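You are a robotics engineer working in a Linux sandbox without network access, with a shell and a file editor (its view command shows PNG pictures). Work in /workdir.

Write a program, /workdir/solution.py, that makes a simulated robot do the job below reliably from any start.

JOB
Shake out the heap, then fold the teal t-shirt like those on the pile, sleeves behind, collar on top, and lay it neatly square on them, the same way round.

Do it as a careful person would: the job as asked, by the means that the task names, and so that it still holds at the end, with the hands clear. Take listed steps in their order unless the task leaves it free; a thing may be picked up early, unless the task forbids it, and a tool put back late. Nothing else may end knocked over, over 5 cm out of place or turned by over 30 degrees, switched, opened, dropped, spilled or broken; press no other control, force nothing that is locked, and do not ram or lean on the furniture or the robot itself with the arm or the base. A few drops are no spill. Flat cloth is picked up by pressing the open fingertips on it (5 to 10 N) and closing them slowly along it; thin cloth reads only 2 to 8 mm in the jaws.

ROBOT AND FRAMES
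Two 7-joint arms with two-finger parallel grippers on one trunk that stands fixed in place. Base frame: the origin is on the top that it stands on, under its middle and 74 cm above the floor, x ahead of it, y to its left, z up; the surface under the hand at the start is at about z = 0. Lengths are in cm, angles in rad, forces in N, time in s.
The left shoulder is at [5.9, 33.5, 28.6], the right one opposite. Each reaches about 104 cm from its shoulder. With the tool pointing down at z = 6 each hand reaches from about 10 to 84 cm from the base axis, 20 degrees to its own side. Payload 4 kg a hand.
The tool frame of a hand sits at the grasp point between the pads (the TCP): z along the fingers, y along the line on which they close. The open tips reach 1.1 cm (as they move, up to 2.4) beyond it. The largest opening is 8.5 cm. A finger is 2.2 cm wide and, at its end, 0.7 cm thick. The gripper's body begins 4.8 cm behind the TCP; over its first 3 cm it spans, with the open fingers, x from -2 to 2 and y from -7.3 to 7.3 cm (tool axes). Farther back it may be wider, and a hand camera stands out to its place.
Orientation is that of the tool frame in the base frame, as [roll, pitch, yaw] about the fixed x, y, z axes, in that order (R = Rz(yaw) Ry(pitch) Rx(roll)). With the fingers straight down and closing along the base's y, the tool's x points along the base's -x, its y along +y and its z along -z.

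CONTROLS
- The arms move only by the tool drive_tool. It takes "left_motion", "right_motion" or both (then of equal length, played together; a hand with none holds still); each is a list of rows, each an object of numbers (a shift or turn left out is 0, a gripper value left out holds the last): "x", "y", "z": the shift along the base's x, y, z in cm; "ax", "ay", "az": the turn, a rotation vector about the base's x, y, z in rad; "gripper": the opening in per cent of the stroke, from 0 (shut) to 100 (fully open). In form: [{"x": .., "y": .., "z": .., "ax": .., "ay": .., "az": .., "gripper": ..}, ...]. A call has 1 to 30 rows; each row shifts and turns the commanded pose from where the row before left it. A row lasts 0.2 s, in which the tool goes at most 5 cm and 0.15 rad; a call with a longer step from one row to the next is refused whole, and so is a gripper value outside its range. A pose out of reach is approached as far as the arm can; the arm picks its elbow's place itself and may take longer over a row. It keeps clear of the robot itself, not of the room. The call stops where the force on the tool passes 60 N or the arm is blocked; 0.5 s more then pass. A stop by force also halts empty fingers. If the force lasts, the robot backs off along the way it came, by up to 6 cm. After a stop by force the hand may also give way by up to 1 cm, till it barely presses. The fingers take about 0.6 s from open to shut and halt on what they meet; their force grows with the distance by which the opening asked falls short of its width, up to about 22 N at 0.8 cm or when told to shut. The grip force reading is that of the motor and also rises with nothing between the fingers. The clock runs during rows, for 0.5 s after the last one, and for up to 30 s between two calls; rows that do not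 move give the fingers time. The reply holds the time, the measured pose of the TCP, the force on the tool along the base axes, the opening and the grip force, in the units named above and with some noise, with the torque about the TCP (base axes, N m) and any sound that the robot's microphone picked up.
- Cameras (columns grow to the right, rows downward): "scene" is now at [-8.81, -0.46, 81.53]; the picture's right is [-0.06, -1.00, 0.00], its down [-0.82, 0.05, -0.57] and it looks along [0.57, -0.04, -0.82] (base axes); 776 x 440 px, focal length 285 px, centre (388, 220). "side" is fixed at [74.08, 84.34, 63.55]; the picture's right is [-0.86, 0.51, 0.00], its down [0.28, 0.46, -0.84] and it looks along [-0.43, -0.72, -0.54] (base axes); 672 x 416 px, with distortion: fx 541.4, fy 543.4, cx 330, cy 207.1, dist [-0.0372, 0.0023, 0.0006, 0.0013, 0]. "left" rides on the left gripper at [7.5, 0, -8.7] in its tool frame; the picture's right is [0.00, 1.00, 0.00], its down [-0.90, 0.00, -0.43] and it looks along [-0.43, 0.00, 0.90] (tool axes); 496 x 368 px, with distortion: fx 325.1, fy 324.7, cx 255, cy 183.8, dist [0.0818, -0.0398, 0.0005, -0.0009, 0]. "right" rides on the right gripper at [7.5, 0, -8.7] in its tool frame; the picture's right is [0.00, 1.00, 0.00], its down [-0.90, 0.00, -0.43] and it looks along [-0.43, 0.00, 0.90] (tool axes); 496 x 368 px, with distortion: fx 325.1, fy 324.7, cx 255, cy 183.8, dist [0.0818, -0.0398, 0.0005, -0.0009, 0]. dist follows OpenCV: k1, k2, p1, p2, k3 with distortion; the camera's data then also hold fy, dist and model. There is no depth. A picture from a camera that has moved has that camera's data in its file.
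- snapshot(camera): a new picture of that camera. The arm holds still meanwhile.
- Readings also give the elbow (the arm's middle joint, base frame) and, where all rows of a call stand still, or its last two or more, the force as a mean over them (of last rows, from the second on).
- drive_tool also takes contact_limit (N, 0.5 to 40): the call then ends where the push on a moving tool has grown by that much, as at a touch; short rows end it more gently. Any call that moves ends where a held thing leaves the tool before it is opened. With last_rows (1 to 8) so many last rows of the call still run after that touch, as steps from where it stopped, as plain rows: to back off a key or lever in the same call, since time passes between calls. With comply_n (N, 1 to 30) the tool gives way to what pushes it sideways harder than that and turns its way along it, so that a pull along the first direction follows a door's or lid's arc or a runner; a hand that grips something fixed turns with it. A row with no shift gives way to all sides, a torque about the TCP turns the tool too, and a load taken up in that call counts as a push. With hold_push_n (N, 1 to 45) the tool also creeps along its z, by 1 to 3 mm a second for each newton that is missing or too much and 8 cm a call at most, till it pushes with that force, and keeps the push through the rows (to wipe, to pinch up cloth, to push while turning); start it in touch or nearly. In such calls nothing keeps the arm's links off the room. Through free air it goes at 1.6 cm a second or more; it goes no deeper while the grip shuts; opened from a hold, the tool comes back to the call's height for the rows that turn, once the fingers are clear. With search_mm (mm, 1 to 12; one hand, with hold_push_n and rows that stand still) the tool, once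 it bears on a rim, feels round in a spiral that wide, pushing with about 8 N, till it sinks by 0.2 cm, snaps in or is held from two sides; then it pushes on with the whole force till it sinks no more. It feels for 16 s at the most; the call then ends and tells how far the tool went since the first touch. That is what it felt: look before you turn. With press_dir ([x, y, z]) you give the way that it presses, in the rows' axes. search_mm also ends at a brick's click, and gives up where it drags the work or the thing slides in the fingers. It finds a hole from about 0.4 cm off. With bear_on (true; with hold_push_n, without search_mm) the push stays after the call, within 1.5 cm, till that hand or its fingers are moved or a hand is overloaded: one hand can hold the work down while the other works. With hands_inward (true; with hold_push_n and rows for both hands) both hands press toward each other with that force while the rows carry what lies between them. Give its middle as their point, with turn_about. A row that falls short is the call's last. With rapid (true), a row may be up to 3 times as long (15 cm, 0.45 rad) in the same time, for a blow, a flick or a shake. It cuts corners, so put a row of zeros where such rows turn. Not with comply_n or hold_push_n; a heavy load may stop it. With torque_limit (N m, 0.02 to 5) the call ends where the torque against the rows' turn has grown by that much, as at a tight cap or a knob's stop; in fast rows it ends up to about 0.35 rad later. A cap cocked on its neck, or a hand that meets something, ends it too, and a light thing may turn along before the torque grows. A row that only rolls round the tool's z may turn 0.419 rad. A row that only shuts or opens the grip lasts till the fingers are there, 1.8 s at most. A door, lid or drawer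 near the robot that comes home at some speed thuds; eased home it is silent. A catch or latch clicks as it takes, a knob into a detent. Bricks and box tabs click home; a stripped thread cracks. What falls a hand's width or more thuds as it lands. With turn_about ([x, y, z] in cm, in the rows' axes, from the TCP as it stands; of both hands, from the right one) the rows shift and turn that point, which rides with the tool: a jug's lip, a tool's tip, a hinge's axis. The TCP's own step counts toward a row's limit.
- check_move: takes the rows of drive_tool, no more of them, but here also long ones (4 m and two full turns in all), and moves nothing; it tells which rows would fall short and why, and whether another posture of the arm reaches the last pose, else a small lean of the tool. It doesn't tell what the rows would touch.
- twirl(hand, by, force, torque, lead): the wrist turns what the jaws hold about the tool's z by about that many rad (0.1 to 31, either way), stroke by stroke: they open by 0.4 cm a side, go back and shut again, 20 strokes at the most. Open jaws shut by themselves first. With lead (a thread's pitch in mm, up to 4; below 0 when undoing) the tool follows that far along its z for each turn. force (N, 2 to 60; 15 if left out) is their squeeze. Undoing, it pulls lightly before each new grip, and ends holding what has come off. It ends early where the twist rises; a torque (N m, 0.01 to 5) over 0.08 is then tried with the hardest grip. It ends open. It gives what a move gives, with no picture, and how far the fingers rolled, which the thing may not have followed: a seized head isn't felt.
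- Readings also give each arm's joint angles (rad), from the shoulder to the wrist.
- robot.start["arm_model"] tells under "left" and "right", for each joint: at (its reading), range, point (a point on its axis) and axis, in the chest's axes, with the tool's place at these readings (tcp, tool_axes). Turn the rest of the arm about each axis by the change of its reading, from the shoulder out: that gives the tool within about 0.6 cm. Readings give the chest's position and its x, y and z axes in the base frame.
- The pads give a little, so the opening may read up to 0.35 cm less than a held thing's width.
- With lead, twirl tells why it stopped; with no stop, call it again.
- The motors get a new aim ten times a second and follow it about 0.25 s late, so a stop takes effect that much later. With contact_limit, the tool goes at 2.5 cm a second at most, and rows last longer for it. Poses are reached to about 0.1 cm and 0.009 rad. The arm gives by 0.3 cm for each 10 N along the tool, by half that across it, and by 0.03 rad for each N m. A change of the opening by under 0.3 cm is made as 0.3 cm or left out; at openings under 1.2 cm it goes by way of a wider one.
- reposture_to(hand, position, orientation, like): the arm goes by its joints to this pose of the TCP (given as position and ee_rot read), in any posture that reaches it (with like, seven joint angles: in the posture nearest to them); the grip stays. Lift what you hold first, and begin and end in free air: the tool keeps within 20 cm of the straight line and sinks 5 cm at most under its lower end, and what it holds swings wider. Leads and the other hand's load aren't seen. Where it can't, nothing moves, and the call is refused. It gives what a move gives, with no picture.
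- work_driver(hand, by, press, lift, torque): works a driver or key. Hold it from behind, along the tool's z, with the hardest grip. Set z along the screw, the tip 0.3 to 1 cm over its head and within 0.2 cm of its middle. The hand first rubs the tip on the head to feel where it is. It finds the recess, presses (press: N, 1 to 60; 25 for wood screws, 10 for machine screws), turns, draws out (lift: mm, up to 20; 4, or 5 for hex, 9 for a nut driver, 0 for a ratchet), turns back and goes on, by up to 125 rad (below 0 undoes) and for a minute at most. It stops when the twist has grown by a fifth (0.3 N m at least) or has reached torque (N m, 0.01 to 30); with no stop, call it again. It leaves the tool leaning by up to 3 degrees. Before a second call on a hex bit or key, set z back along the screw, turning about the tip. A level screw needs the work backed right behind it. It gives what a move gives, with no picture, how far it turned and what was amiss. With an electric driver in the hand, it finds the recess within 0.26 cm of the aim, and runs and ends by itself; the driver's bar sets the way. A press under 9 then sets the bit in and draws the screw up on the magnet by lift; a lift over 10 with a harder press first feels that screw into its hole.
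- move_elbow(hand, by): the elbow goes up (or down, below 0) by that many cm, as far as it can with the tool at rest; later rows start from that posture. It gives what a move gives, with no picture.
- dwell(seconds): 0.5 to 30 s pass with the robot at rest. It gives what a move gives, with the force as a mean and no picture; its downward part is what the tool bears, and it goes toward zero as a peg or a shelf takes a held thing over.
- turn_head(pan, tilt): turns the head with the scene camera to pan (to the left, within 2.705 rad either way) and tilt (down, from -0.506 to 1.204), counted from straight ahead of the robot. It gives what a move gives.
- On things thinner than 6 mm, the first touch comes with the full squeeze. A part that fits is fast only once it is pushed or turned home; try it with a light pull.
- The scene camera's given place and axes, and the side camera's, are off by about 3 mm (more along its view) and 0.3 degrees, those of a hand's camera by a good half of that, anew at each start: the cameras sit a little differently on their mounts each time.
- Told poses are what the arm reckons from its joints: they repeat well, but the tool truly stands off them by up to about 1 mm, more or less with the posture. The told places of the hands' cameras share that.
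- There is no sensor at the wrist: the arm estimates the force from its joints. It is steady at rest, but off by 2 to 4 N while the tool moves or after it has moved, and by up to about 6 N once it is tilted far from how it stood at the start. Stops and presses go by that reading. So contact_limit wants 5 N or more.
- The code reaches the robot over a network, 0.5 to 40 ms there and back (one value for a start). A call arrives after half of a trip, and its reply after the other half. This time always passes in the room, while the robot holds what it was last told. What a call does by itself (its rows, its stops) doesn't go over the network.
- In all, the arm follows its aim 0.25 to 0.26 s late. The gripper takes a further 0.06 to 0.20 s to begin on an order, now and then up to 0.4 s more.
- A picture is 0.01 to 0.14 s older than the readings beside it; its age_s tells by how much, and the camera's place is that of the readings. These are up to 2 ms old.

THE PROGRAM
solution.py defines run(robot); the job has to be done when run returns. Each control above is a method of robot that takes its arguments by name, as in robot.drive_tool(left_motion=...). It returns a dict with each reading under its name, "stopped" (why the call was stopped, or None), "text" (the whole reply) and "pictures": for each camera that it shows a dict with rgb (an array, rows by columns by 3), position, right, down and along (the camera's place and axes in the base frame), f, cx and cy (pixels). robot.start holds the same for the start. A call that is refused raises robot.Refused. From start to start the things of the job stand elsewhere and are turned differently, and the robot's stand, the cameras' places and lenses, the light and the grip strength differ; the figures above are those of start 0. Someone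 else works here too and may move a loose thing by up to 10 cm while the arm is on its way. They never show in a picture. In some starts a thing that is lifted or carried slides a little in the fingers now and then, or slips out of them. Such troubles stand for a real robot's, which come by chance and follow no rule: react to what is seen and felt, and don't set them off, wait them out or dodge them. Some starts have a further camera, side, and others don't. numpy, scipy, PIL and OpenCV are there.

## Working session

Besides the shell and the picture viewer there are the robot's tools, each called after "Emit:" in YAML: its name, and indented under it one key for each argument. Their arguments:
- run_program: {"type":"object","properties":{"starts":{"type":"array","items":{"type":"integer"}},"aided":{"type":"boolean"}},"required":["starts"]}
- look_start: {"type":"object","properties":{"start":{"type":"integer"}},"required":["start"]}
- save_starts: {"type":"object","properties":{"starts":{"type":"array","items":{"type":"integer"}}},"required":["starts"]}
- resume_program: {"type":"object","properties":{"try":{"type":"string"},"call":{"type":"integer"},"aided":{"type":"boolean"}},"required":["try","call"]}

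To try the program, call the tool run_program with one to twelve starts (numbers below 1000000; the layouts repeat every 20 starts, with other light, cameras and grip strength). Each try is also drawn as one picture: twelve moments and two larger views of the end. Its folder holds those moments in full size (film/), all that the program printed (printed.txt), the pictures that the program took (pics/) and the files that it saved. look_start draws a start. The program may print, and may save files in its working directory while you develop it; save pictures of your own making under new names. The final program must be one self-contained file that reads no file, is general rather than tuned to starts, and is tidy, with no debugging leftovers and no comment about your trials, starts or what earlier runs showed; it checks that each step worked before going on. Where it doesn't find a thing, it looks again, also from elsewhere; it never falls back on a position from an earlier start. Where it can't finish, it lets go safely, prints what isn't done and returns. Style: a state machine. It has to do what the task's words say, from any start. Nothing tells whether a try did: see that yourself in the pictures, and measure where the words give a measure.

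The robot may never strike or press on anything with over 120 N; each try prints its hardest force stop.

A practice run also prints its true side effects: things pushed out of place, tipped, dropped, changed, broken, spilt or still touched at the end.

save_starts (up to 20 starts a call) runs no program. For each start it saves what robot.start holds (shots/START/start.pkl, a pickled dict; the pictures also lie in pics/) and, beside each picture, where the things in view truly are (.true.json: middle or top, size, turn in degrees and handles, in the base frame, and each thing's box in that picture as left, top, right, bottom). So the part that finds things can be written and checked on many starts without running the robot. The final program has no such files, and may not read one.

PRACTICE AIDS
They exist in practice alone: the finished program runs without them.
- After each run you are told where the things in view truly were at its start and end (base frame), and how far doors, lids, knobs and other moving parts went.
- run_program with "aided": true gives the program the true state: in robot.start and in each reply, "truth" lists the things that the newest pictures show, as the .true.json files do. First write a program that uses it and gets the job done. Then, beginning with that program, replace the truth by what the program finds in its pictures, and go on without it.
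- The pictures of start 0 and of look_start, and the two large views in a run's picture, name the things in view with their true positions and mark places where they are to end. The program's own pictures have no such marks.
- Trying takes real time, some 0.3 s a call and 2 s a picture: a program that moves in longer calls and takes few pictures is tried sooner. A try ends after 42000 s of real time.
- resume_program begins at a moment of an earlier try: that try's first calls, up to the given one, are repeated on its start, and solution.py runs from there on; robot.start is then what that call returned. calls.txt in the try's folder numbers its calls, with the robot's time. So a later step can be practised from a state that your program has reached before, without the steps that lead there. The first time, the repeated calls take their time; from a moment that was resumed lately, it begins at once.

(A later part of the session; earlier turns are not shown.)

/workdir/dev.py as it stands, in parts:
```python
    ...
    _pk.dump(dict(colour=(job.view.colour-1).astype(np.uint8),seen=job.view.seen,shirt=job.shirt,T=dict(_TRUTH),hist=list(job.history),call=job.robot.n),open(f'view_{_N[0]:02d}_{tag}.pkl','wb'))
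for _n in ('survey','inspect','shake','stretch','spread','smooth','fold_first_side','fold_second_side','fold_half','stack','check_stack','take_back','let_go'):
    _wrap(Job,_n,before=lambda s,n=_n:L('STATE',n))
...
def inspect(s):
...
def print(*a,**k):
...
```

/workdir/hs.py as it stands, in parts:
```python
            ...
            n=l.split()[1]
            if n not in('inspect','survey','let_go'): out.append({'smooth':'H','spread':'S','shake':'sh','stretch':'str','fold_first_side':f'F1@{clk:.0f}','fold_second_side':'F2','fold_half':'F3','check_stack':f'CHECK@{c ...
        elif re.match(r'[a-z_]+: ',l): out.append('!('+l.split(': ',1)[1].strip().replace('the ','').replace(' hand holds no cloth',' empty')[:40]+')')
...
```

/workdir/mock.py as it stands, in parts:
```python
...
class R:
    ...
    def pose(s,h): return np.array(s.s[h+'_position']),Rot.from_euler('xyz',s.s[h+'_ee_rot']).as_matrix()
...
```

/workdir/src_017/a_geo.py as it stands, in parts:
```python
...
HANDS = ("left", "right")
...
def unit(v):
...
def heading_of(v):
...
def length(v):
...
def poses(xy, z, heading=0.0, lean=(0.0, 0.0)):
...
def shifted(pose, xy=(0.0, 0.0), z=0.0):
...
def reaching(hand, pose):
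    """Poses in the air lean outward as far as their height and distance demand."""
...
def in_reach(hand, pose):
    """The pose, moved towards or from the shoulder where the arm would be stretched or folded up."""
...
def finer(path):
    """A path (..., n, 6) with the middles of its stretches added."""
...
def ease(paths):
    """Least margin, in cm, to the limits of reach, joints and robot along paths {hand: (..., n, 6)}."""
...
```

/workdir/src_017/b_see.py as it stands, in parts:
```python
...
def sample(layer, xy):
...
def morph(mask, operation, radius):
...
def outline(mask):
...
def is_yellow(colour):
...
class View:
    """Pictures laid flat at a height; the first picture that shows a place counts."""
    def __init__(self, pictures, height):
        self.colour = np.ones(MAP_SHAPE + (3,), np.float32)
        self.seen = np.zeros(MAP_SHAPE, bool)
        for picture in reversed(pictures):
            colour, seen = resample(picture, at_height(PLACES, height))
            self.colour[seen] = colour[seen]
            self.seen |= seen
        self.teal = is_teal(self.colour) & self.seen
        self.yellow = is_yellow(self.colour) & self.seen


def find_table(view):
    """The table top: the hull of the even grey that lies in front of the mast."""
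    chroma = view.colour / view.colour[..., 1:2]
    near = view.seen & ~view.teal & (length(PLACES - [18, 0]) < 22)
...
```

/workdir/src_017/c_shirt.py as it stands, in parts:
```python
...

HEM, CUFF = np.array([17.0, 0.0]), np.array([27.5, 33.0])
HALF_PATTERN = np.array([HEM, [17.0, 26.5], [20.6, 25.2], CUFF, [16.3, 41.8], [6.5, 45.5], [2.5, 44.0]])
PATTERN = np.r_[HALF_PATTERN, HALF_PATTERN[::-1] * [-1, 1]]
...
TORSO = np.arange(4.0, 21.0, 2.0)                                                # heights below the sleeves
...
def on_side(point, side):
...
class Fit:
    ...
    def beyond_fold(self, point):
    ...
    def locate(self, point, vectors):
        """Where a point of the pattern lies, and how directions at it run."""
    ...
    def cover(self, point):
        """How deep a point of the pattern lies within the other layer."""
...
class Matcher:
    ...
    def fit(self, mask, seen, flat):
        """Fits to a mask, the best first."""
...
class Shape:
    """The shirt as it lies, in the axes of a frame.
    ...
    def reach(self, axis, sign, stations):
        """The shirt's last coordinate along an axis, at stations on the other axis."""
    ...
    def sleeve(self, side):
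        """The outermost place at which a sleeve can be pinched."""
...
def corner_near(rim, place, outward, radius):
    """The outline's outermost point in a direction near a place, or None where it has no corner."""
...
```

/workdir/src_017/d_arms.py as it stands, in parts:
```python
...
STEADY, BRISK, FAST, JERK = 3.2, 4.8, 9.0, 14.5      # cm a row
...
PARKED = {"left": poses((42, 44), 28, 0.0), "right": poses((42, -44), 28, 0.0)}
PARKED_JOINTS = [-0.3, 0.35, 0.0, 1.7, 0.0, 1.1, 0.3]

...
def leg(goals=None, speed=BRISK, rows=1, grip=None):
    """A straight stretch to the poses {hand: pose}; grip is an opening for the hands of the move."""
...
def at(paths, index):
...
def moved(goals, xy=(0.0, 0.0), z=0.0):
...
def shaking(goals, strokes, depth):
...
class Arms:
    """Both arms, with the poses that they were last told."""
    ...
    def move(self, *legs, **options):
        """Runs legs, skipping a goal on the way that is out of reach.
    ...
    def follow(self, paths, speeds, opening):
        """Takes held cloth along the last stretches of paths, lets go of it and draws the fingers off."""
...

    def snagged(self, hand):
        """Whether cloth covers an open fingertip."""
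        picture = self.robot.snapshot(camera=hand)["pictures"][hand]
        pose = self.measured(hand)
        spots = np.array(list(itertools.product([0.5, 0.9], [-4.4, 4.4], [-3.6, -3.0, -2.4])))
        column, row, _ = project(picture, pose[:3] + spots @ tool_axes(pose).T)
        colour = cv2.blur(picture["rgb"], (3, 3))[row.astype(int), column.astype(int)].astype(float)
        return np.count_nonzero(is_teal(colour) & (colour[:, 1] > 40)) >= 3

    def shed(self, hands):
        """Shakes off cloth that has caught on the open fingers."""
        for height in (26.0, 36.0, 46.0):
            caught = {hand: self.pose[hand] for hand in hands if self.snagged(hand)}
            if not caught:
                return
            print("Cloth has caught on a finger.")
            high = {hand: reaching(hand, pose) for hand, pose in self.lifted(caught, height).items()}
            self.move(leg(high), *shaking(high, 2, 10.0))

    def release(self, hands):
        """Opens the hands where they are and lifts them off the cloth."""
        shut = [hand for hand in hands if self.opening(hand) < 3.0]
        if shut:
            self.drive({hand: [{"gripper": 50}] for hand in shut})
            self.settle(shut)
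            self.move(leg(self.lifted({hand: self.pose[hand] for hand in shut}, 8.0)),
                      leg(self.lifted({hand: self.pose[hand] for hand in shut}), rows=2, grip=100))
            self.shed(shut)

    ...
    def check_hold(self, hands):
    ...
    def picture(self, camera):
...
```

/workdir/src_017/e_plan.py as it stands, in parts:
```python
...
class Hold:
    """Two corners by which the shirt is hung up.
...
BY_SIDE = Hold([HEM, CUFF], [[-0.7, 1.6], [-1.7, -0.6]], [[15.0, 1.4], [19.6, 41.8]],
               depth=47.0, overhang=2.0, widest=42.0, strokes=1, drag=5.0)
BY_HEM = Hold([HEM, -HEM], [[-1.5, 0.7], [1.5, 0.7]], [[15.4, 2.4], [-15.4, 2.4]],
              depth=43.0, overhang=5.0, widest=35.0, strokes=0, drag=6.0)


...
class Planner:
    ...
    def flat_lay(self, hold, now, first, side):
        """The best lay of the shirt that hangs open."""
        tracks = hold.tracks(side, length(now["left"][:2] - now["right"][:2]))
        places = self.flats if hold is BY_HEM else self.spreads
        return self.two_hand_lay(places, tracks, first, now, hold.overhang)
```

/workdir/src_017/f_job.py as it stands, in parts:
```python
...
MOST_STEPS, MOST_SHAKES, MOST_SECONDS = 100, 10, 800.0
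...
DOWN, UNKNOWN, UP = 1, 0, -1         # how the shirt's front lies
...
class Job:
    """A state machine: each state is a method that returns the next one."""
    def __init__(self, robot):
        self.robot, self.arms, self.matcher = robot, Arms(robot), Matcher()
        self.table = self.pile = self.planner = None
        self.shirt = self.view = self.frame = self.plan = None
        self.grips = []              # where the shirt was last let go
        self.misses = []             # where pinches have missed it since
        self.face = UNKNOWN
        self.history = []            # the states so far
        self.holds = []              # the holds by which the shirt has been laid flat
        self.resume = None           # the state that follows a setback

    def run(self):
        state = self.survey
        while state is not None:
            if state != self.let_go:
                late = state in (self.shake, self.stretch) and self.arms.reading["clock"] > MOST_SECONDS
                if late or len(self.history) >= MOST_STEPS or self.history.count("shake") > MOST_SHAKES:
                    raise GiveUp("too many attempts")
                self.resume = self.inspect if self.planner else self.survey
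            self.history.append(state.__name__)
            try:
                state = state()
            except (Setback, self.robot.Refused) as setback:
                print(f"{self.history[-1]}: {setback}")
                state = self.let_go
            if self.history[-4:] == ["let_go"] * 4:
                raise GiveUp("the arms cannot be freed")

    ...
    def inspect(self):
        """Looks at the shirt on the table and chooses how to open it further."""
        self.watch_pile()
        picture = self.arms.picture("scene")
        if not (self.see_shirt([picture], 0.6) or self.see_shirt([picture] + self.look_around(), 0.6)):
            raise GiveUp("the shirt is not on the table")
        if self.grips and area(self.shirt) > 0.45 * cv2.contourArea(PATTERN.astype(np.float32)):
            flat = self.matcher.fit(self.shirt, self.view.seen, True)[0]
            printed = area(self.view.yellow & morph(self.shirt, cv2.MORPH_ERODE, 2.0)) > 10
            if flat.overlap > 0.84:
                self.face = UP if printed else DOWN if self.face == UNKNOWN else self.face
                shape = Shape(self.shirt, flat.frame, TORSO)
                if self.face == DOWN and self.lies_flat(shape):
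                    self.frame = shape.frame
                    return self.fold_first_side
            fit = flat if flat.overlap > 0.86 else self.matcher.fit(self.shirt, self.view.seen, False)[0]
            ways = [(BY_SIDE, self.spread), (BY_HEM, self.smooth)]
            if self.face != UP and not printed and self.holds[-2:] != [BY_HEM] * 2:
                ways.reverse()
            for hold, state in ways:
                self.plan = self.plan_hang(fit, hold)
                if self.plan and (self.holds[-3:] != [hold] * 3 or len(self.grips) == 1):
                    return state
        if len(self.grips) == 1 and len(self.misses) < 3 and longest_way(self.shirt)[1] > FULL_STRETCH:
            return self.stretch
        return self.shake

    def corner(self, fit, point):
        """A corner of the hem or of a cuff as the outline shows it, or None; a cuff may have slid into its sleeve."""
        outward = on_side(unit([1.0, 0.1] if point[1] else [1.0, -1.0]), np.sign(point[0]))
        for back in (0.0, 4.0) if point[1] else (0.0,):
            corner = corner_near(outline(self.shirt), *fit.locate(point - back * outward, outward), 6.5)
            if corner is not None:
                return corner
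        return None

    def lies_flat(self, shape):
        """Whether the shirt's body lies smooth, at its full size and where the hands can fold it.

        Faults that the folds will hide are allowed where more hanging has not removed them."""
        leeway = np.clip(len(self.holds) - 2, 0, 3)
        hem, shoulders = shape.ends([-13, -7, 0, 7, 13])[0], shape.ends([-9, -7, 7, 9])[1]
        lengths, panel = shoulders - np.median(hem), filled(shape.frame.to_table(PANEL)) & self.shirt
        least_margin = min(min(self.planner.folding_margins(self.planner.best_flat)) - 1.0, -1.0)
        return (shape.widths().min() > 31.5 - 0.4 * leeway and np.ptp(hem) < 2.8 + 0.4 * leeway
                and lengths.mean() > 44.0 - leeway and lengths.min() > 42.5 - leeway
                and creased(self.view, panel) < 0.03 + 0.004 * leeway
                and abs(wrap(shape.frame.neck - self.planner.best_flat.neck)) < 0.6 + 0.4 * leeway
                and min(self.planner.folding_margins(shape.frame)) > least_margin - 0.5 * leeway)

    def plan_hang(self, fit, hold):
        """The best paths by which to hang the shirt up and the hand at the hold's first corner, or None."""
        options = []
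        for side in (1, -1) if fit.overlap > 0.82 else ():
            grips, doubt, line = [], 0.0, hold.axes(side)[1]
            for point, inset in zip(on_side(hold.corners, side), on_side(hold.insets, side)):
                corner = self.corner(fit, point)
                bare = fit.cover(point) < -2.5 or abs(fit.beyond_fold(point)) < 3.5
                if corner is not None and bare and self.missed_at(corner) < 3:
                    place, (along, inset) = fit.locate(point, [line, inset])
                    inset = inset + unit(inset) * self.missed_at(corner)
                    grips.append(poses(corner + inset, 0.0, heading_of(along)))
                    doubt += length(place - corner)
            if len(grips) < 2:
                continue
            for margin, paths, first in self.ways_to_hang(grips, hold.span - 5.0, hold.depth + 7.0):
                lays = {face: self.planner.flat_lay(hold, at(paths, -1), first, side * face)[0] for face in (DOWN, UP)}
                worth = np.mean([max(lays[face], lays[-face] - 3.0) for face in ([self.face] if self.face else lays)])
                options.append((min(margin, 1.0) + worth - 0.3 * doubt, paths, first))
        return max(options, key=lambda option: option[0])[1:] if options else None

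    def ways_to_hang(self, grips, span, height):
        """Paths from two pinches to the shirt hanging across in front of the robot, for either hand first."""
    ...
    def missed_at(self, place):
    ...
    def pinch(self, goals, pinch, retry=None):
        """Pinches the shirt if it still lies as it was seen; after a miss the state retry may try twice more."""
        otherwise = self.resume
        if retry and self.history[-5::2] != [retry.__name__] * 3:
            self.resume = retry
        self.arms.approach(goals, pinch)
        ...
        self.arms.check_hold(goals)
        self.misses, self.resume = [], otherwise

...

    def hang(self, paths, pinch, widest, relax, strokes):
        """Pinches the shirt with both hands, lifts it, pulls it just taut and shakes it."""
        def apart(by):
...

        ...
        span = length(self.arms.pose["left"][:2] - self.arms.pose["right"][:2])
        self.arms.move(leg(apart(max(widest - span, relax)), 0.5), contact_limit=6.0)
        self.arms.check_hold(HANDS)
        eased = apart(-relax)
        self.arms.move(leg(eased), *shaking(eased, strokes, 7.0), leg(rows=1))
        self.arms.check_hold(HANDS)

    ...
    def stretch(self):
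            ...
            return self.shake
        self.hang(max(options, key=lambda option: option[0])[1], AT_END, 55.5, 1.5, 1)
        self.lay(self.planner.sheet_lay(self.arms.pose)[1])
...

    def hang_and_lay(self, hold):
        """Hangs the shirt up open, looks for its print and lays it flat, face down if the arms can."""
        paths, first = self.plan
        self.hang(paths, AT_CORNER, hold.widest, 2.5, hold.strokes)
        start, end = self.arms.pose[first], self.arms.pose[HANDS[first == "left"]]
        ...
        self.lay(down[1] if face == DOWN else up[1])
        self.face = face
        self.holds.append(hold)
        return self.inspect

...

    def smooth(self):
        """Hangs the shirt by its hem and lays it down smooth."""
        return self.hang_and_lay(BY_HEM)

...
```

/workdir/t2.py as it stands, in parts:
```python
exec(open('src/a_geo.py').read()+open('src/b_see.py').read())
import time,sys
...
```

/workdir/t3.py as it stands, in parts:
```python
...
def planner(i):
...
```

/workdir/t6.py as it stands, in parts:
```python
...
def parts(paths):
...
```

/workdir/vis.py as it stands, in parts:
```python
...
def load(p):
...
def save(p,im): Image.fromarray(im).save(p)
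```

```bash
cd /workdir && cat > t27.py <<'E'
from t7 import *
import re
r=pickle.load(open('v/fits.pkl','rb'))
PL={}
holds={'cuff':([27.5,33],[-2.4,-.2],44),'sleeve':([22,37.4],[-1.0,-1.3],46),'shoulder':([16.3,41.8],[-0.8,-1.5],48)}
stat={}
for f,flat,fold in r:
    if f[5:8] not in('015','019'): continue
    v=pickle.load(open(f,'rb')); fit=flat if flat.overlap>0.86 else fold[0]
    s=int(f.split('start')[1].split('/')[0])
    if fit.overlap<=0.82 or s%20==6: continue
    J=Job.__new__(Job); J.arms=Arms.__new__(Arms); h=[x for x in v['hist'] if x!='let_go'][-2]
    out=[]
    for name,(p,ins,H) in holds.items():
        grips=[];bare=True
        for side in(1,-1):
            pt=on_side(p,side); place,(along,inset)=fit.locate(pt,[[-1,0],on_side(ins,side)])
            bare&=fit.cover(pt)<-2.5 or abs(fit.beyond_fold(pt))<3.5
            grips.append(poses(place+inset,0,heading_of(along)))
        ms={first:max([m for m,_,fi in J.ways_to_hang(grips,2*p[0]-8,H) if fi==first],default=-9) for first in HANDS}
        out.append(f"{max(ms.values()):4.1f}{'b' if min(ms.values())>-2 else ' '}" if bare else '  -  ')
    stat.setdefault(h,[]).append(f"{f[6:8]}s{s}#{f.split('view_')[1][:2]} "+' '.join(out))
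for h,l in stat.items():
    print(h)
    for i in range(0,len(l),4): print(' | '.join(x.ljust(28) for x in l[i:i+4]))
E
python t27.py
```

```text
stretch
15s13#09  3.7    -    4.2    | 15s14#04   -    4.2   4.2    | 15s15#03  1.9    -     -     | 15s16#04  3.9b   -    4.2b  
15s17#03  3.5    -     -     | 15s17#12  3.9   4.1   4.2    | 15s18#06   -    3.0b   -     | 15s18#11  3.9    -     -    
15s19#04  3.9    -    4.2    | 15s19#06   -    3.1b  3.1b   | 15s19#08   -    3.6b  3.2b   | 15s2#04   -    4.2    -     
15s3#07  3.9   4.1    -      | 15s4#03 -0.4    -     -      | 15s8#04  1.6b  3.3b  4.2b    | 19s20#04  3.9    -    4.2   
19s21#04   -     -     -     | 19s25#03  3.0    -     -     | 19s25#07  3.5b   -    4.1b   | 19s25#13   -    4.2   4.2   
19s27#05  3.3b   -    4.2b   | 19s29#04  3.9    -    4.2    | 19s29#08   -     -     -     | 19s30#03  1.6    -     -    
19s30#05   -    1.7b   -     | 19s31#03  2.0    -     -     | 19s32#08   -    4.0b  4.2    | 19s32#10   -     -     -    
19s33#10  3.9    -    4.2    | 19s38#09   -    4.2    -     | 19s38#12   -    4.1    -     | 19s38#14  3.5b   -     -    
19s39#06  3.9b   -    4.1b   | 19s39#13   -    4.2    -    
spread
15s13#10  4.0    -     -     | 15s14#05  0.3   3.5   4.2b   | 15s14#06  2.6   3.2   4.2    | 15s16#05 -9.0    -     -    
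15s18#07 -9.0  -9.0  -1.0    | 15s19#09 -9.0  -9.0   1.0    | 15s2#05 -9.0   0.5   4.2     | 15s3#08 -9.0   1.8   3.4    
15s8#05 -0.8   3.9   4.2     | 15s8#06 -9.0   0.8   2.6     | 19s20#05 -9.0   1.5   2.6    | 19s25#08 -9.0  -9.0  -9.0   
19s25#11  1.2   4.1   4.2b   | 19s25#14  3.9   4.1   4.2    | 19s27#06  0.7   4.1   4.1    | 19s29#05  3.9   4.1   4.2   
19s29#06 -9.0  -9.0  -9.0    | 19s29#09  0.1   4.1   4.2    | 19s29#12  0.2   3.9   4.2    | 19s30#06 -1.7   3.3   3.1   
19s33#11 -1.5  -0.3   1.4    | 19s33#13 -9.0  -1.9  -9.0    | 19s38#10 -0.7   4.1   4.2    | 19s39#07 -9.0  -9.0  -0.1   
19s39#08 -9.0  -9.0   0.1    | 19s39#09 -9.0  -9.0  -0.7    | 19s39#14 -1.7   2.9   3.8   
smooth
15s13#11   -     -     -     | 15s14#07 -1.4   1.0   0.8    | 15s15#04  1.0  -0.4   1.1    | 15s16#06 -9.0   1.2  -0.4   
15s17#04  2.5   2.2   4.1    | 15s2#06 -1.3   2.5   1.7     | 15s3#09 -0.2   0.2   4.2     | 15s3#10  0.3   1.1   4.2    
15s4#04  0.5   1.3   0.9     | 15s4#05  1.1  -0.7   1.4     | 15s8#07  1.7   1.6   2.8     | 19s20#06  1.8   2.0   4.2   
19s21#05  2.4   1.4   3.7    | 19s25#04 -9.0  -9.0  -9.0    | 19s25#09  3.4   4.1   4.2b   | 19s25#10   -     -     -    
19s27#07  2.3   1.9   4.2    | 19s29#10 -0.0   4.1   4.2    | 19s29#11  2.3   2.0   3.9    | 19s30#07  0.2   0.5   1.9   
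19s31#04  3.3   4.1   4.2    | 19s32#11 -0.2   3.9   3.9    | 19s33#12   -     -     -     | 19s33#14  0.5   0.4   2.1   
19s39#10   -     -     -     | 19s39#11  3.9   4.1b  4.2b  
```

```bash
cd /workdir && python lg.py 019_start39 2 318 345 | grep -v " snap " | cut -c1-250; cat runs/019_start26/printed.txt | tail -5; python lg.py 019_start26 0 | cut -c1-330
```

```text
  318 532.0 8 rapid l41.9 43.9 30.4 w8.51 F-1.5 -0.9 0.2 q3=-0.3 q7=0.2 r41.8 -44.1 30.2 w8.51 F-0.8 -1.2 -0.3 q3=-0.5 q7=0.2
  320 534.8 7 rapid l27.2 3.5 46.9 w8.51 F-1.9 -1.7 0.1 q3=-0.7 q7=0.8 r41.8 -44.1 30.2 w8.51 F-0.6 -1.3 -0.1 q3=-0.5 q7=0.2
  shirt area 473 long 29.9
  sides [0.0, 0.0, 0.0, 0.0, 10.4, 10.2, 10.2] [0.0, 0.0, 0.0, 0.0, -10.2, -10.3, -10.1] ends [[20.5, 20.6, 20.7, 21.2, 21.5], [43.1, 44.9, 43.6, 44.6, 44.0]] frame [39.0, -2.1] 214.9
  stacking -1.0 fold [21.4, 20.5] end 19.5 fill 99.7 size [20.3, 23.4]
  ease -0.6
  322 540.0 17 rapid l34.8 4.5 3.6 w5.31 F-0.6 -1.2 1.9 q3=-1.6 q7=-1.6 r44.4 -7.9 3.5 w5.31 F-0.6 -0.8 1.9 q3=-0.8 q7=1.1
  323 543.0 move_ 0 hand by l34.8 4.5 3.7 w5.31 F-0.4 -1.4 0.9 q3=-2.8 q7=-2.1 r44.4 -7.9 3.5 w5.31 F-0.8 -0.6 2.0 q3=-0.8 q7=1.1
      TEXT ['left hand out of reach, approached as far as the arm can: row 1']
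  325 549.4 18 hold_p press_ l34.8 4.4 3.3 w0.85 F-3.0 -2.8 7.5 q3=-2.8 q7=-2.1 r44.4 -7.9 3.1 w0.76 F-2.6 -3.5 7.3 q3=-0.8 q7=1.1
  326 552.7 10  l34.0 3.9 29.2 w0.71 F-0.2 -1.3 -0.6 q3=-2.3 q7=-2.7 r43.4 -8.5 29.3 w0.76 F-2.0 -1.9 -1.6 q3=-1.0 q7=1.3
  329 557.0 15  l43.6 38.5 24.5 w0.69 F-1.2 -2.6 0.0 q3=-2.2 q7=-0.3 r34.3 25.8 24.4 w0.71 F-1.4 -2.3 0.5 q3=-0.6 q7=-0.4
  332 559.4 10  l28.9 49.4 9.6 w0.69 F0.6 -2.8 1.6 q3=-2.0 q7=0.6 r20.3 36.2 9.6 w0.71 F-0.1 -2.8 1.5 q3=-0.6 q7=-0.5
      TEXT ['right hand out of reach, approached as far as the arm can: row 9 (row 9: the arm would meet the other arm; short by 0.3 cm and 0.0 rad)']
  335 560.1 6  l29.0 49.4 9.6 w3.4 F-0.3 -1.7 0.7 q3=-2.0 q7=0.6 r20.4 36.2 9.6 w0.71 F-0.3 -1.8 0.9 q3=-0.6 q7=-0.5 stopped in row 1 (left hand): the arm was blocked (arm near the other arm); the commanded pose is now the measured one
stack: stopped in row 1 (left hand): the arm was blocked (arm near the other arm); the commanded pose is now the measured one
335 LET_GO
  336 561.0 1  l29.0 49.4 9.6 w3.4 F-0.5 -1.6 0.4 q3=-2.0 q7=0.6 r20.4 36.2 9.6 w4.28 F-0.7 -2.0 1.0 q3=-0.6 q7=-0.5
      TEXT ['stops so far: 1']
  337 561.7 3  l29.0 49.4 9.6 w3.4 F-0.4 -1.8 0.3 q3=-2.0 q7=0.6 r20.4 36.2 9.6 w4.28 F-0.9 -2.0 1.0 q3=-0.6 q7=-0.5
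      TEXT ['right hand out of reach, approached as far as the arm can: row 1 (row 1: the arm would meet the other arm; short by 0.7 cm and 0.0 rad)', 'stops so
  338 562.9 2  l29.0 49.4 9.6 w3.4 F-0.5 -1.7 0.5 q3=-2.0 q7=0.6 r20.4 36.2 9.6 w8.51 F-0.8 -2.2 0.9 q3=-0.6 q7=-0.5
      TEXT ['right hand out of reach, approached as far as the arm can: row 1 (row 1: the arm would meet the other arm; short by 4.3 cm and 0.0 rad)', 'stops so
let_go: an arm fell short of its goal
338 LET_GO
338 CHECK_STACK
  339 566.9 11 rapid l42.0 44.0 30.4 w8.51 F-1.0 -1.8 0.6 q3=-2.0 q7=0.7 r42.0 -43.9 30.4 w8.51 F-1.2 -3.0 -0.3 q3=-0.2 q7=0.2
      TEXT ['stops so far: 1']
  340 574.4 repos 0 hand positi like orient l42.0 44.0 30.4 w8.51 F-1.2 -2.2 1.2 q3=0.0 q7=0.3 r42.0 -43.9 30.4 w8.51 F-1.2 -3.1 -0.5 q3=-0.2 q7=0.3
      TEXT ['stops so far: 1']
  341 577.7 10 rapid l42.0 44.0 30.4 w8.51 F-0.9 -2.5 1.2 q3=0.0 q7=0.3 r26.6 28.8 39.0 w8.51 F-0.6 -1.3 -1.9 q3=-0.8 q7=-0.3
      TEXT ['stops so far: 1']
  343 579.4 2 rapid l41.9 44.0 30.4 w8.51 F-0.6 -2.2 1.1 q3=0.0 q7=0.3 r40.5 23.8 38.9 w8.51 F-0.9 -1.3 -1.3 q3=-0.8 q7=-0.0
      TEXT ['stops so far: 1']
  pile [31.3, 38.7] collar -126.0 [21.4, 23.6] top 7.0 emblem [-0.6, 0.1]
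  matches True edges [[2.0, -0.2], [-0.7, -0.0], [-0.5, 1.3], [1.8, 1.5]] emblem [4.0, 0.6] T {'centre': [31.1, 39.0, 6.0], 'corners': [[46.8, 41.0, 5.4], [28.5, 52.8, 6.8], [16.2, 37.0, 6.7], [35.5, 23.8, 4.6]], 'top_z': 8.4}
  345 582.6 9 rapid l41.9 44.0 30.4 w8.51 F-0.5 -2.4 0.8 q3=0.0 q7=0.3 r41.9 -44.0 30.4 w8.51 F-1.9 0.1 -0.7 q3=-0.5 q7=0.2
      TEXT ['stops so far: 1']
VARIANT {}
0 SURVEY | pile [51.5, -11.2] collar -116.5 [22.7, 20.4] top 4.1 emblem [-2.7, 0.8]
7 INSPECT | emblem off None | emblem off [0.9, -0.1] | shirt area 297 long 24.5
11 SHAKE
22 INSPECT | emblem off None | emblem off [0.9, -0.1] | shirt area 531 long 35.6
26 SHAKE
37 INSPECT | emblem off None | emblem off [0.9, -0.1] | shirt area 654 long 47.4
41 STRETCH | hang ease 3.7 | TEXT ['right hand out of reach, approached as far as the arm can: row 1'] | STOP 49 stopped in row 11 (left hand): the force on the tool changed by as much as was asked;  | lay -5.4 [17.0, 13.0] 150.0 | TEXT ["right hand out of reach, approached as far as the arm can: row 2 (row 2: the arm would meet
stretch: an arm fell short of its goal
61 LET_GO
61 INSPECT | emblem off None | emblem off [0.9, -0.1] | shirt area 1162 long 52.9 | fits ['c4.12 o0.78 e48', 'c4.68 o0.76 e52'] [28.8, 3.2] -113.1 | fits ['c0.51 o0.93 e47', 'c0.68 o0.92 e9', 'c2.02 o0.85 e36', 'c2.02 o0.82 e48'] [26.5, -1.1] -115.3
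66 STRETCH
66 SHAKE
77 INSPECT | emblem off None | emblem off [0.9, -0.1] | shirt area 475 long 45.1
81 SHAKE
92 INSPECT | emblem off None | emblem off [0.9, -0.1] | shirt area 434 long 35.4
96 SHAKE
107 INSPECT | emblem off None | emblem off [0.9, -0.1] | shirt area 484 long 51.0
112 STRETCH | hang ease 4.2 | STOP 119 stopped in row 12 (right hand): the force on the tool changed by as much as was asked; | lay -4.9 [15.0, 13.0] 150.0 | TEXT ['right hand out of reach, approached as far as the arm can: row 10 (row 10: joint 4 at its end (1 is at the shoulder); short by 0.8 cm and 0.0 rad)' | TEXT ['right ha
stretch: an arm fell short of its goal
127 LET_GO
131 INSPECT | emblem off None | emblem off [0.9, -0.1] | shirt area 865 long 54.8 | fits ['c9.06 o0.59 e31', 'c9.98 o0.55 e41'] [29.6, 6.3] 11.8 | fits ['c1.14 o0.87 e10', 'c1.33 o0.87 e11', 'c2.09 o0.81 e32', 'c2.10 o0.80 e40'] [23.2, 15.2] 16.6
136 SPREAD | hang ease -0.7 | first r side -1 -2.5 | first r side 1 -3.8 | lay -2.5 [33.0, 15.0] 50.0
156 INSPECT | emblem off None | emblem off [0.9, 0.1] | shirt area 1322 long 52.3 | fits ['c4.27 o0.79 e17', 'c4.56 o0.77 e47'] [33.7, 16.1] 38.9 | fits ['c1.58 o0.87 e9', 'c1.65 o0.88 e11', 'c1.69 o0.88 e12', 'c1.94 o0.85 e40'] [33.7, 13.1] 35.0
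161 SPREAD | hang ease 1.2 | STOP 168 stopped in row 6 (left hand): the force on the tool changed by as much as was asked; t | first r side -1 -2.9 | first r side 1 -4.8 | lay -2.9 [33.0, 15.0] 50.0
181 INSPECT | emblem off None | emblem off [0.9, 0.0] | shirt area 1462 long 53.0 | fits ['c2.23 o0.87 e13', 'c4.23 o0.78 e48'] [32.4, 15.0] 41.6
185 SHAKE
196 INSPECT | emblem off None | emblem off [0.9, 0.0] | shirt area 715 long 54.8
200 STRETCH
200 SHAKE
211 INSPECT | emblem off None | emblem off [0.9, 0.0] | shirt area 529 long 50.3
215 STRETCH | hang ease 3.2 | STOP 222 stopped in row 9 (right hand): the force on the tool changed by as much as was asked;  | lay -5.2 [15.0, 13.0] 150.0 | TEXT ['left hand out of reach, approached as far as the arm can: row 14 (row 14: joint 4 at its end (1 is at the shoulder); short by 2.8 cm and 0.0 rad)']
stretch: an arm fell short of its goal
229 LET_GO
233 INSPECT | emblem off None | emblem off [0.9, 0.0] | shirt area 974 long 54.5 | fits ['c7.67 o0.63 e46', 'c8.59 o0.62 e33'] [27.1, 3.8] 26.7 | fits ['c0.57 o0.91 e9', 'c0.65 o0.91 e10', 'c1.40 o0.85 e31', 'c1.41 o0.86 e33'] [20.2, 13.3] -69.8
GIVEUP real time
END survey inspect shake inspect shake inspect stretch let_go inspect stretch shake inspect shake inspect shake inspect stretch let_go inspect spread inspect spread inspect shake inspect stretch shake inspect stretch let_go inspect
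```

```bash
cd /workdir && python vs.py 019 26 survey,shake,stretch,spread,smooth 7 0.9 && ls runs/019_start26/film | tail -4 && python - <<'E'
from PIL import Image
a=Image.open('v/a.png'); import glob
fs=sorted(glob.glob('runs/019_start26/film/*'))[-1]; b=Image.open(fs).convert('RGB'); print(b.size)
im=Image.new('RGB',(a.width,a.height+b.height)); im.paste(a,(0,0)); im.paste(b,(0,a.height))
c=Image.open('shots/6/pics/000_scene.png').convert('RGB'); im.paste(c,(b.width,a.height)); im.save('v/a.png')
E
```

```text
13
08_351s.png
09_383s.png
10_411s.png
11_426s.png
(640, 400)
```

View /workdir/v/a.png

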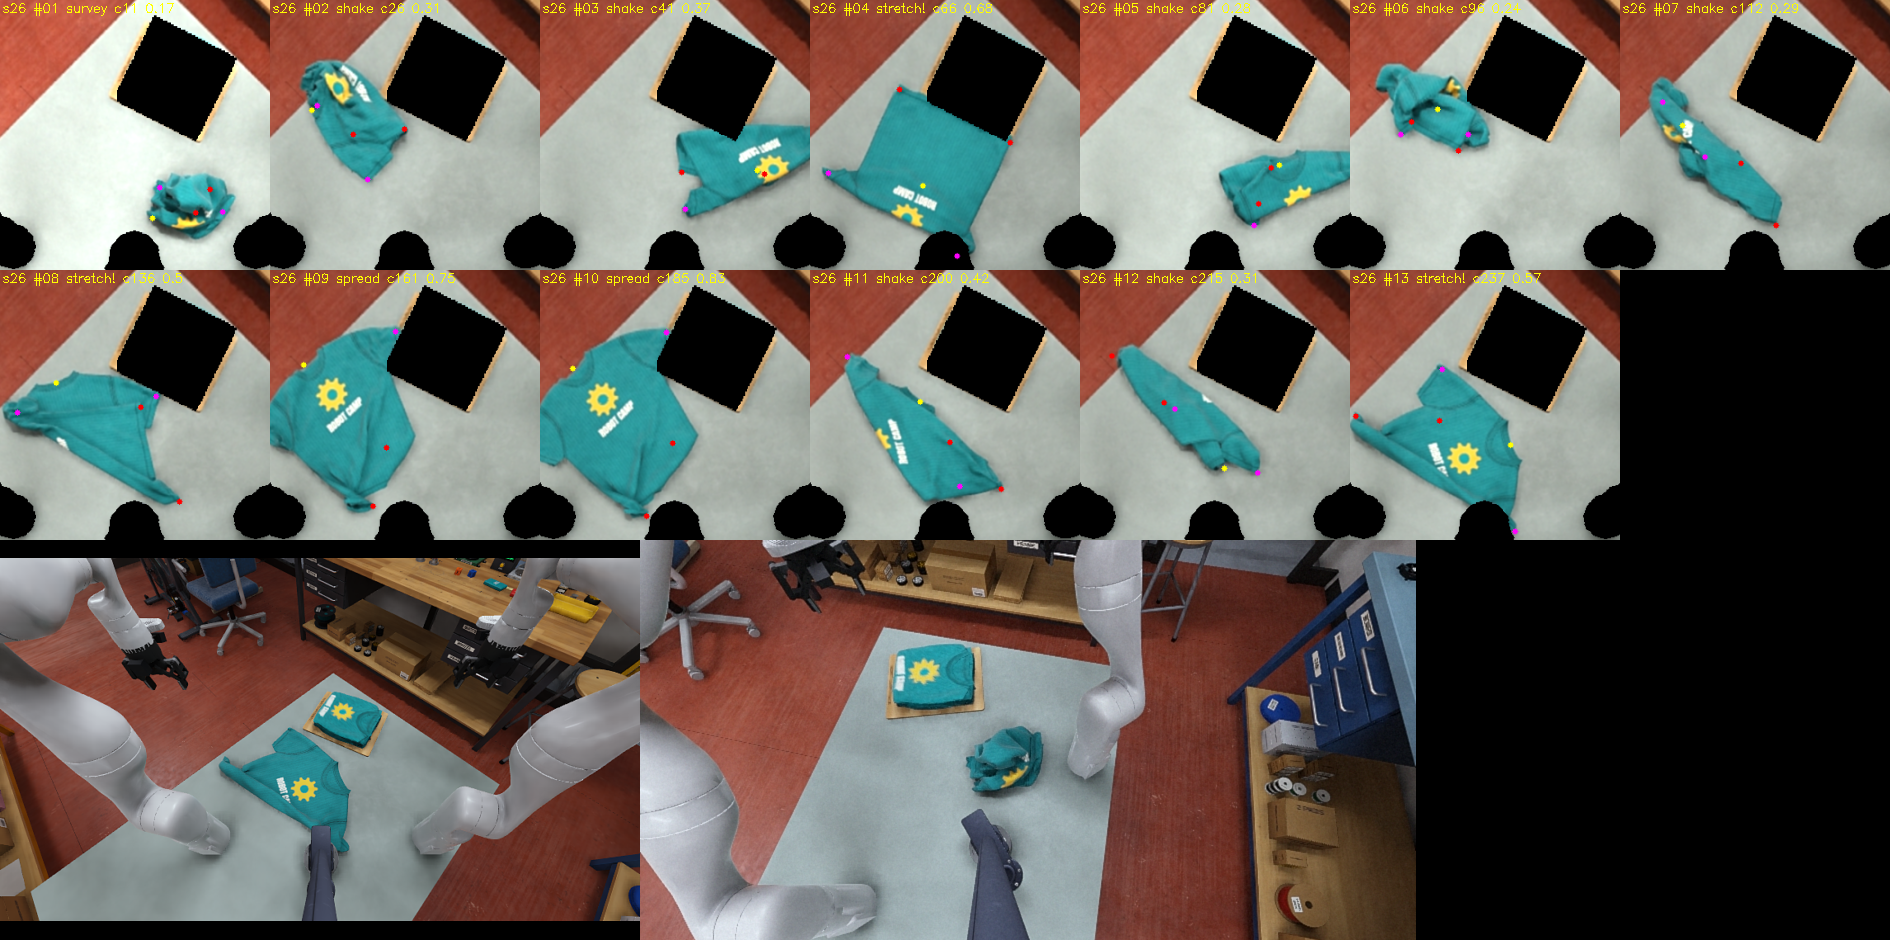

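```bash
cd /workdir && python - <<'E'
import re
def sub(f,a,b):
    s=open(f).read(); assert s.count(a)==1,(f,a[:50],s.count(a)); open(f,'w').write(s.replace(a,b))
A,B,C,D,E,F=('src/'+n for n in('a_geo.py','b_see.py','c_shirt.py','d_arms.py','e_plan.py','f_job.py'))
# ---- snag check
s=open(D).read(); i=s.index('    def snagged(self'); j=s.index('    def release(self')
open(D,'w').write(s[:i]+'''    def shed(self, hands):
        """Lifts the open hands, and shakes them over the table for as long as cloth is seen to follow."""
        for _ in range(3):
            before = [View([self.picture(hand)], 3.0) for hand in hands]
            high = {hand: in_reach(hand, reaching(hand, shifted(self.pose[hand], z=10.0))) for hand in hands}
            self.move(leg(high, FAST))
            if not any(View([self.picture(hand)], 3.0).differs(view) for hand, view in zip(hands, before)):
                return
            print("Cloth has caught on a finger.")
            high = moved(high, 0.3 * (INLAND - np.mean(list(high.values()), axis=0)[:2]))
            self.move(leg(high), *shaking(high, 2, 10.0))

'''+s[j:])
sub(D,'PARKED_JOINTS = ','INLAND = np.array([28.0, 0.0])                       # a place far from the table\'s edges\nPARKED_JOINTS = ')
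sub(B,'''        self.yellow = is_yellow(self.colour) & self.seen
''','''        self.yellow = is_yellow(self.colour) & self.seen

    def differs(self, other):
        """Whether cloth lies elsewhere in another view."""
        return morph((self.teal ^ other.teal) & self.seen & other.seen, cv2.MORPH_OPEN, 1.5).any()
''')
# ---- pattern
sub(C,'''HEM, CUFF = np.array([17.0, 0.0]), np.array([27.5, 33.0])
HALF_PATTERN = np.array([HEM, [17.0, 26.5], [20.6, 25.2], CUFF, [16.3, 41.8], [6.5, 45.5], [2.5, 44.0]])''',
'''HEM, CUFF, SEAM = np.array([17.0, 0.0]), np.array([27.5, 33.0]), np.array([16.3, 41.8])
HALF_PATTERN = np.array([HEM, [17.0, 26.5], [20.6, 25.2], CUFF, SEAM, [6.5, 45.5], [2.5, 44.0]])''')
sub(E,'''              depth=43.0, overhang=5.0, widest=35.0, strokes=0, drag=6.0)
''','''              depth=43.0, overhang=5.0, widest=32.8, strokes=0, drag=6.0)
BY_SHOULDERS = Hold([SEAM, SEAM * [-1, 1]], [[-0.3, -1.2], [0.3, -1.2]], [[16.0, 39.2], [-16.0, 39.2]],
                    depth=40.0, overhang=5.0, widest=33.0, strokes=1, drag=6.0)
''')
sub(E,'widest=42.0','widest=39.8')
sub(E,'places = self.flats if hold is BY_HEM else self.spreads','places = self.spreads if hold is BY_SIDE else self.flats')
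# ---- job
sub(F,'''        self.holds = []              # the holds by which the shirt has been laid flat
''','''        self.hold = None             # the hold by which it was laid as it lies
''')
sub(F,'''                late = state in (self.shake, self.stretch) and self.arms.reading["clock"] > MOST_SECONDS
''','''                opening = state in (self.shake, self.stretch, self.spread, self.smooth, self.loosen)
                late = opening and self.arms.reading["clock"] > MOST_SECONDS
''')
sub(F,'''            ways = [(BY_SIDE, self.spread), (BY_HEM, self.smooth)]
            if self.face != UP and not printed and self.holds[-2:] != [BY_HEM] * 2:
                ways.reverse()
            for hold, state in ways:
                self.plan = self.plan_hang(fit, hold)
                if self.plan and (self.holds[-3:] != [hold] * 3 or len(self.grips) == 1):
                    return state
''','''            ways = [(BY_HEM, 3.5, self.smooth), (BY_SHOULDERS, 4.0, self.loosen), (BY_HEM, 7.0, self.smooth)]
            ways.insert(0 if printed or self.face == UP else 2, (BY_SIDE, 10.0, self.spread))
            for hold, tolerance, state in ways:
                self.plan = hold is not self.hold and self.plan_hang(fit, hold, tolerance)
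                if self.plan:
                    return state
''')
sub(F,'''        """A corner of the hem or of a cuff as the outline shows it, or None; a cuff may have slid into its sleeve."""
        outward =''','''        """A corner of the pattern as the outline shows it, or None; a cuff may have slid into its sleeve."""
        rim = outline(self.shirt)
        if point[1] == SEAM[1]:
            return rim[length(rim - fit.locate(point, point)[0]).argmin()]
        outward =''')
sub(F,'corner_near(outline(self.shirt), *fit.locate(point - back','corner_near(rim, *fit.locate(point - back')
sub(F,'np.clip(len(self.holds) - 2, 0, 3)','np.clip(self.history.count("smooth") - 1, 0, 3)')
sub(F,'''    def plan_hang(self, fit, hold):
        """The best paths by which to hang the shirt up and the hand at the hold's first corner, or None."""''',
'''    def plan_hang(self, fit, hold, tolerance):
        """The best paths by which to hang the shirt up and the hand at the hold's first corner, or None.

        The corners must lie bare, clear of the pile and within a tolerance of where the pattern has them."""''')
sub(F,'''                corner = self.corner(fit, point)
                bare = fit.cover(point) < -2.5 or abs(fit.beyond_fold(point)) < 3.5
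                if corner is not None and bare and self.missed_at(corner) < 3:
                    place, (along, inset) = fit.locate(point, [line, inset])
                    inset = inset + unit(inset) * self.missed_at(corner)
                    grips.append(poses(corner + inset, 0.0, heading_of(along)))
                    doubt += length(place - corner)
''','''                corner, (place, (along, inset)) = self.corner(fit, point), fit.locate(point, [line, inset])
                bare = fit.cover(point) < -2.5 or abs(fit.beyond_fold(point)) < 3.5
                if corner is None or not bare or length(place - corner) > tolerance or self.missed_at(corner) > 2:
                    break
                grip = corner + inset + unit(inset) * self.missed_at(corner)
                if sample(self.planner.off_pile, grip) > 1.0:
                    grips.append(poses(grip, 0.0, heading_of(along)))
                    doubt += length(place - corner)
''')
sub(F,'self.misses, self.resume = [], otherwise','self.misses, self.hold, self.resume = [], None, otherwise')
sub(F,'def hang(self, paths, pinch, widest, relax, strokes):','def hang(self, paths, pinch, widest, strokes):')
sub(F,'''        self.arms.move(leg(apart(max(widest - span, relax)), 0.5), contact_limit=6.0)
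        self.arms.check_hold(HANDS)
        eased = apart(-relax)
''','''        taut = self.arms.move(leg(apart(max(widest - span, 1.0)), 0.5), contact_limit=6.0)
        self.arms.check_hold(HANDS)
        eased = apart(-2.0 if taut else 0.0)
''')
sub(F,'AT_END, 55.5, 1.5, 1)','AT_END, 54.0, 1)')
sub(F,'hold.widest, 2.5, hold.strokes','hold.widest, hold.strokes')
sub(F,'''        self.face = face
        self.holds.append(hold)
''','''        self.face, self.hold = face, hold
''')
sub(F,'''    def smooth(self):
''','''    def loosen(self):
        """Hangs the shirt by its shoulders, so that a turned-over hem falls open."""
        return self.hang_and_lay(BY_SHOULDERS)

    def smooth(self):
''')
s=open('dev.py').read().replace("'spread','smooth',","'spread','smooth','loosen',"); open('dev.py','w').write(s)
s=open('hs.py').read().replace("{'smooth':'H',","{'loosen':'N','smooth':'H',"); open('hs.py','w').write(s)
E
cat > t28.py <<'E'
# which state would inspect choose now, on the saved views
from t7 import *
import re,types,collections
from multiprocessing import Pool
r=pickle.load(open('v/fits.pkl','rb'))
PL={}
def one(x):
    f,flat,fold=x; s=int(f.split('start')[1].split('/')[0])%20
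    if s not in PL: PL[s]=planner(s)
    v=pickle.load(open(f,'rb')); J=Job.__new__(Job); J.planner,J.pile=PL[s]; J.shirt=v['shirt']; J.arms=Arms.__new__(Arms)
    J.view=View([],0); J.view.seen=v['seen']; J.view.colour=v['colour']+1.; J.view.yellow=is_yellow(J.view.colour)&v['seen']
    h=[x for x in v['hist'] if x!='let_go'][-2]; J.history=v['hist']; J.misses=[]; J.grips=[0,0]
    J.hold={'smooth':BY_HEM,'spread':BY_SIDE}.get(h) if v['hist'][-2]!='let_go' else None; J.face=DOWN if J.hold else UNKNOWN
    J.watch_pile=lambda:None; J.see_shirt=lambda *a:True; J.arms.picture=lambda c:None
    J.matcher=types.SimpleNamespace(fit=lambda m,s,fl:[flat] if fl else fold); J.plan=None
    st=J.inspect().__name__; ex=''
    if st=='loosen':
        paths,first=J.plan; ex=f" e{ease(paths):.0f} L"+'/'.join(f"{J.planner.flat_lay(BY_SHOULDERS,at(paths,-1),first,sd)[0]:.0f}" for sd in(1,-1))
    if st=='fold_first_side':
        S=Shape(J.shirt,flat.frame,TORSO); hs=np.arange(26,42,2.); ex=f" {S.reach(0,1,hs).max():.0f}/{-S.reach(0,-1,hs).min():.0f}"
    return h,f"{f[6:8]}s{f.split('start')[1].split('/')[0]}#{f.split('view_')[1][:2]} {dict(smooth='H',spread='S',loosen='N',shake='sh',fold_first_side='F')[st]}{ex}"
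if __name__=='__main__':
    r=[x for x in r if x[0][5:8] in('015','019')]
    with Pool(2) as p: res=p.map(one,r,chunksize=8)
    for h in('stretch','spread','smooth'): print(h,' | '.join(t for k,t in res if k==h))
E
time python t28.py
```

```text
stretch 15s13#09 N e6 L-9/-2 | 15s14#04 N e6 L-9/-1 | 15s15#03 H | 15s16#04 N e6 L-9/-2 | 15s17#03 H | 15s17#12 N e6 L-9/-1 | 15s18#06 S | 15s18#11 H | 15s19#04 N e6 L-8/-2 | 15s19#06 N e3 L-8/-2 | 15s19#08 N e3 L-8/-2 | 15s2#04 S | 15s3#07 S | 15s4#03 H | 15s8#04 N e5 L-7/-1 | 19s20#04 N e6 L-9/-1 | 19s21#04 H | 19s25#03 H | 19s25#07 N e5 L-9/-1 | 19s25#13 S | 19s26#04 sh | 19s26#08 N e5 L-7/-5 | 19s26#13 S | 19s27#05 S | 19s29#04 N e6 L-9/-1 | 19s29#08 S | 19s30#03 H | 19s30#05 S | 19s31#03 H | 19s32#04 sh | 19s32#08 N e6 L-9/-2 | 19s32#10 H | 19s33#10 S | 19s38#09 S | 19s38#12 S | 19s38#14 H | 19s39#04 sh | 19s39#06 N e5 L-8/-2 | 19s39#13 S
spread 15s13#10 S | 15s14#05 N e1 L-5/-2 | 15s14#06 H | 15s16#05 H | 15s18#07 H | 15s19#09 H | 15s2#05 H | 15s3#08 N e5 L-2/-5 | 15s8#05 N e5 L-1/-5 | 15s8#06 H | 19s20#05 H | 19s25#08 H | 19s25#11 N e6 L-1/-9 | 19s25#14 N e6 L-9/-1 | 19s26#09 N e6 L-5/-11 | 19s26#10 N e5 L-6/-9 | 19s27#06 H | 19s29#05 N e6 L-1/-9 | 19s29#06 H | 19s29#09 H | 19s29#12 F 27/22 | 19s30#06 H | 19s33#11 N e2 L-2/-9 | 19s33#13 H | 19s38#10 N e6 L-2/-5 | 19s39#07 N e0 L-5/-2 | 19s39#08 N e1 L-2/-5 | 19s39#09 N e1 L-5/-2 | 19s39#14 H
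smooth 15s13#11 S | 15s14#07 F 23/22 | 15s15#04 F 24/24 | 15s16#06 F 21/21 | 15s17#04 F 21/25 | 15s2#06 F 21/20 | 15s3#09 N e4 L-1/-9 | 15s3#10 F 23/22 | 15s4#04 H | 15s4#05 F 24/23 | 15s8#07 F 23/21 | 19s20#06 F 25/22 | 19s21#05 F 21/20 | 19s25#04 sh | 19s25#09 N e6 L-1/-9 | 19s25#10 S | 19s27#07 N e3 L-2/-9 | 19s29#10 N e5 L-1/-9 | 19s29#11 S | 19s30#07 F 21/21 | 19s31#04 F 23/23 | 19s32#11 F 21/24 | 19s33#12 S | 19s33#14 F 21/22 | 19s39#10 S | 19s39#11 N e6 L-2/-8
real	1m36.626s
user	2m53.236s
sys	0m8.100s
```

```bash
cd /workdir && python - <<'E'
def sub(f,a,b):
    s=open(f).read(); assert s.count(a)==1,(f,a[:50],s.count(a)); open(f,'w').write(s.replace(a,b))
F='src/f_job.py'
sub(F,'''        """Whether the shirt's body lies smooth, at its full size and where the hands can fold it.
''','''        """Whether the shirt lies smooth, at its full size, with both sleeves out and where the hands can fold it.
''')
sub(F,'''                and lengths.mean() > 44.0 - leeway and lengths.min() > 42.5 - leeway
''','''                and lengths.mean() > 44.0 - leeway and lengths.min() > 42.5 - leeway
                and min(side * shape.sleeve(side)[0] for side in (1, -1)) > 18.0
''')
E
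cat t6.py | head -40; cat > t29.py <<'E'
from t6 import *
for i in (3,0,9):
    P,pile=planner(i)
    for first in HANDS:
        now={'left':reaching('left',poses((44,16.5),47,np.pi/2)),'right':reaching('right',poses((44,-16.5),47,-np.pi/2))}
        for side in (1,-1):
            m,paths,b=P.flat_lay(BY_SHOULDERS,now,first,side)
            if m>-4 and first=='left': print(i,first,side,round(m,1),P.flats[1][b].round(1),P.flats[0].middle[b],np.degrees(P.flats[0].neck[b]),{h:(p[0,:3].round().tolist(),p[-3,:2].round().tolist()) for h,p in paths.items()},parts({h:finer(p) for h,p in paths.items()}))
E
python t29.py
```

```text
from t3 import *
def parts(paths):
    bodies=[];out={}
    for hand, path in paths.items():
        axes = tool_axes(path); wrist = path[..., :3] - WRIST_TO_TIP * axes[..., 2]; elbow = elbow_for(hand, wrist)
        span = length(wrist - SHOULDER[hand]); fore = np.einsum("...i,...ij->...j", unit(wrist - elbow), axes)
        bend, roll = np.arccos(np.clip(fore[..., 2], -1, 1)), heading_of(fore); body = arm_spheres(hand, path, elbow); bodies.append(body)
        o = np.minimum(length(wrist[..., :2] - SHOULDER[hand][:2]), length(path[..., :2] - SHOULDER[hand][:2]))
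        for k,v in dict(near=span-24.6,far=2*(72.5-span),bend=25*(2-bend),out=o-17,roll=15*(2.95-np.abs(np.unwrap(roll))),mast=gap_between(body[..., 4:, :], MAST),own=gap_between(body[..., 15:, :], body[..., :4, :])-1).items(): out[hand[0]+k]=v
    if len(bodies)==2: out['arms']=gap_between(*bodies)-2
    return {k:np.round(v,1).tolist() for k,v in out.items() if v.min()<1}
if __name__=='__main__':
  for i in (3,0,2,13,5):
    P,pile=planner(i); print(i,pile.middle,round(np.degrees(pile.collar)))
    for l in (0.6,0.8,1.0):
        m,paths=both_hands(stacking_tracks(pile,l),P.first); print('  ',l,round(m,1),parts(paths))
  print({h:p.round(1).tolist() for h,p in paths.items()})
```

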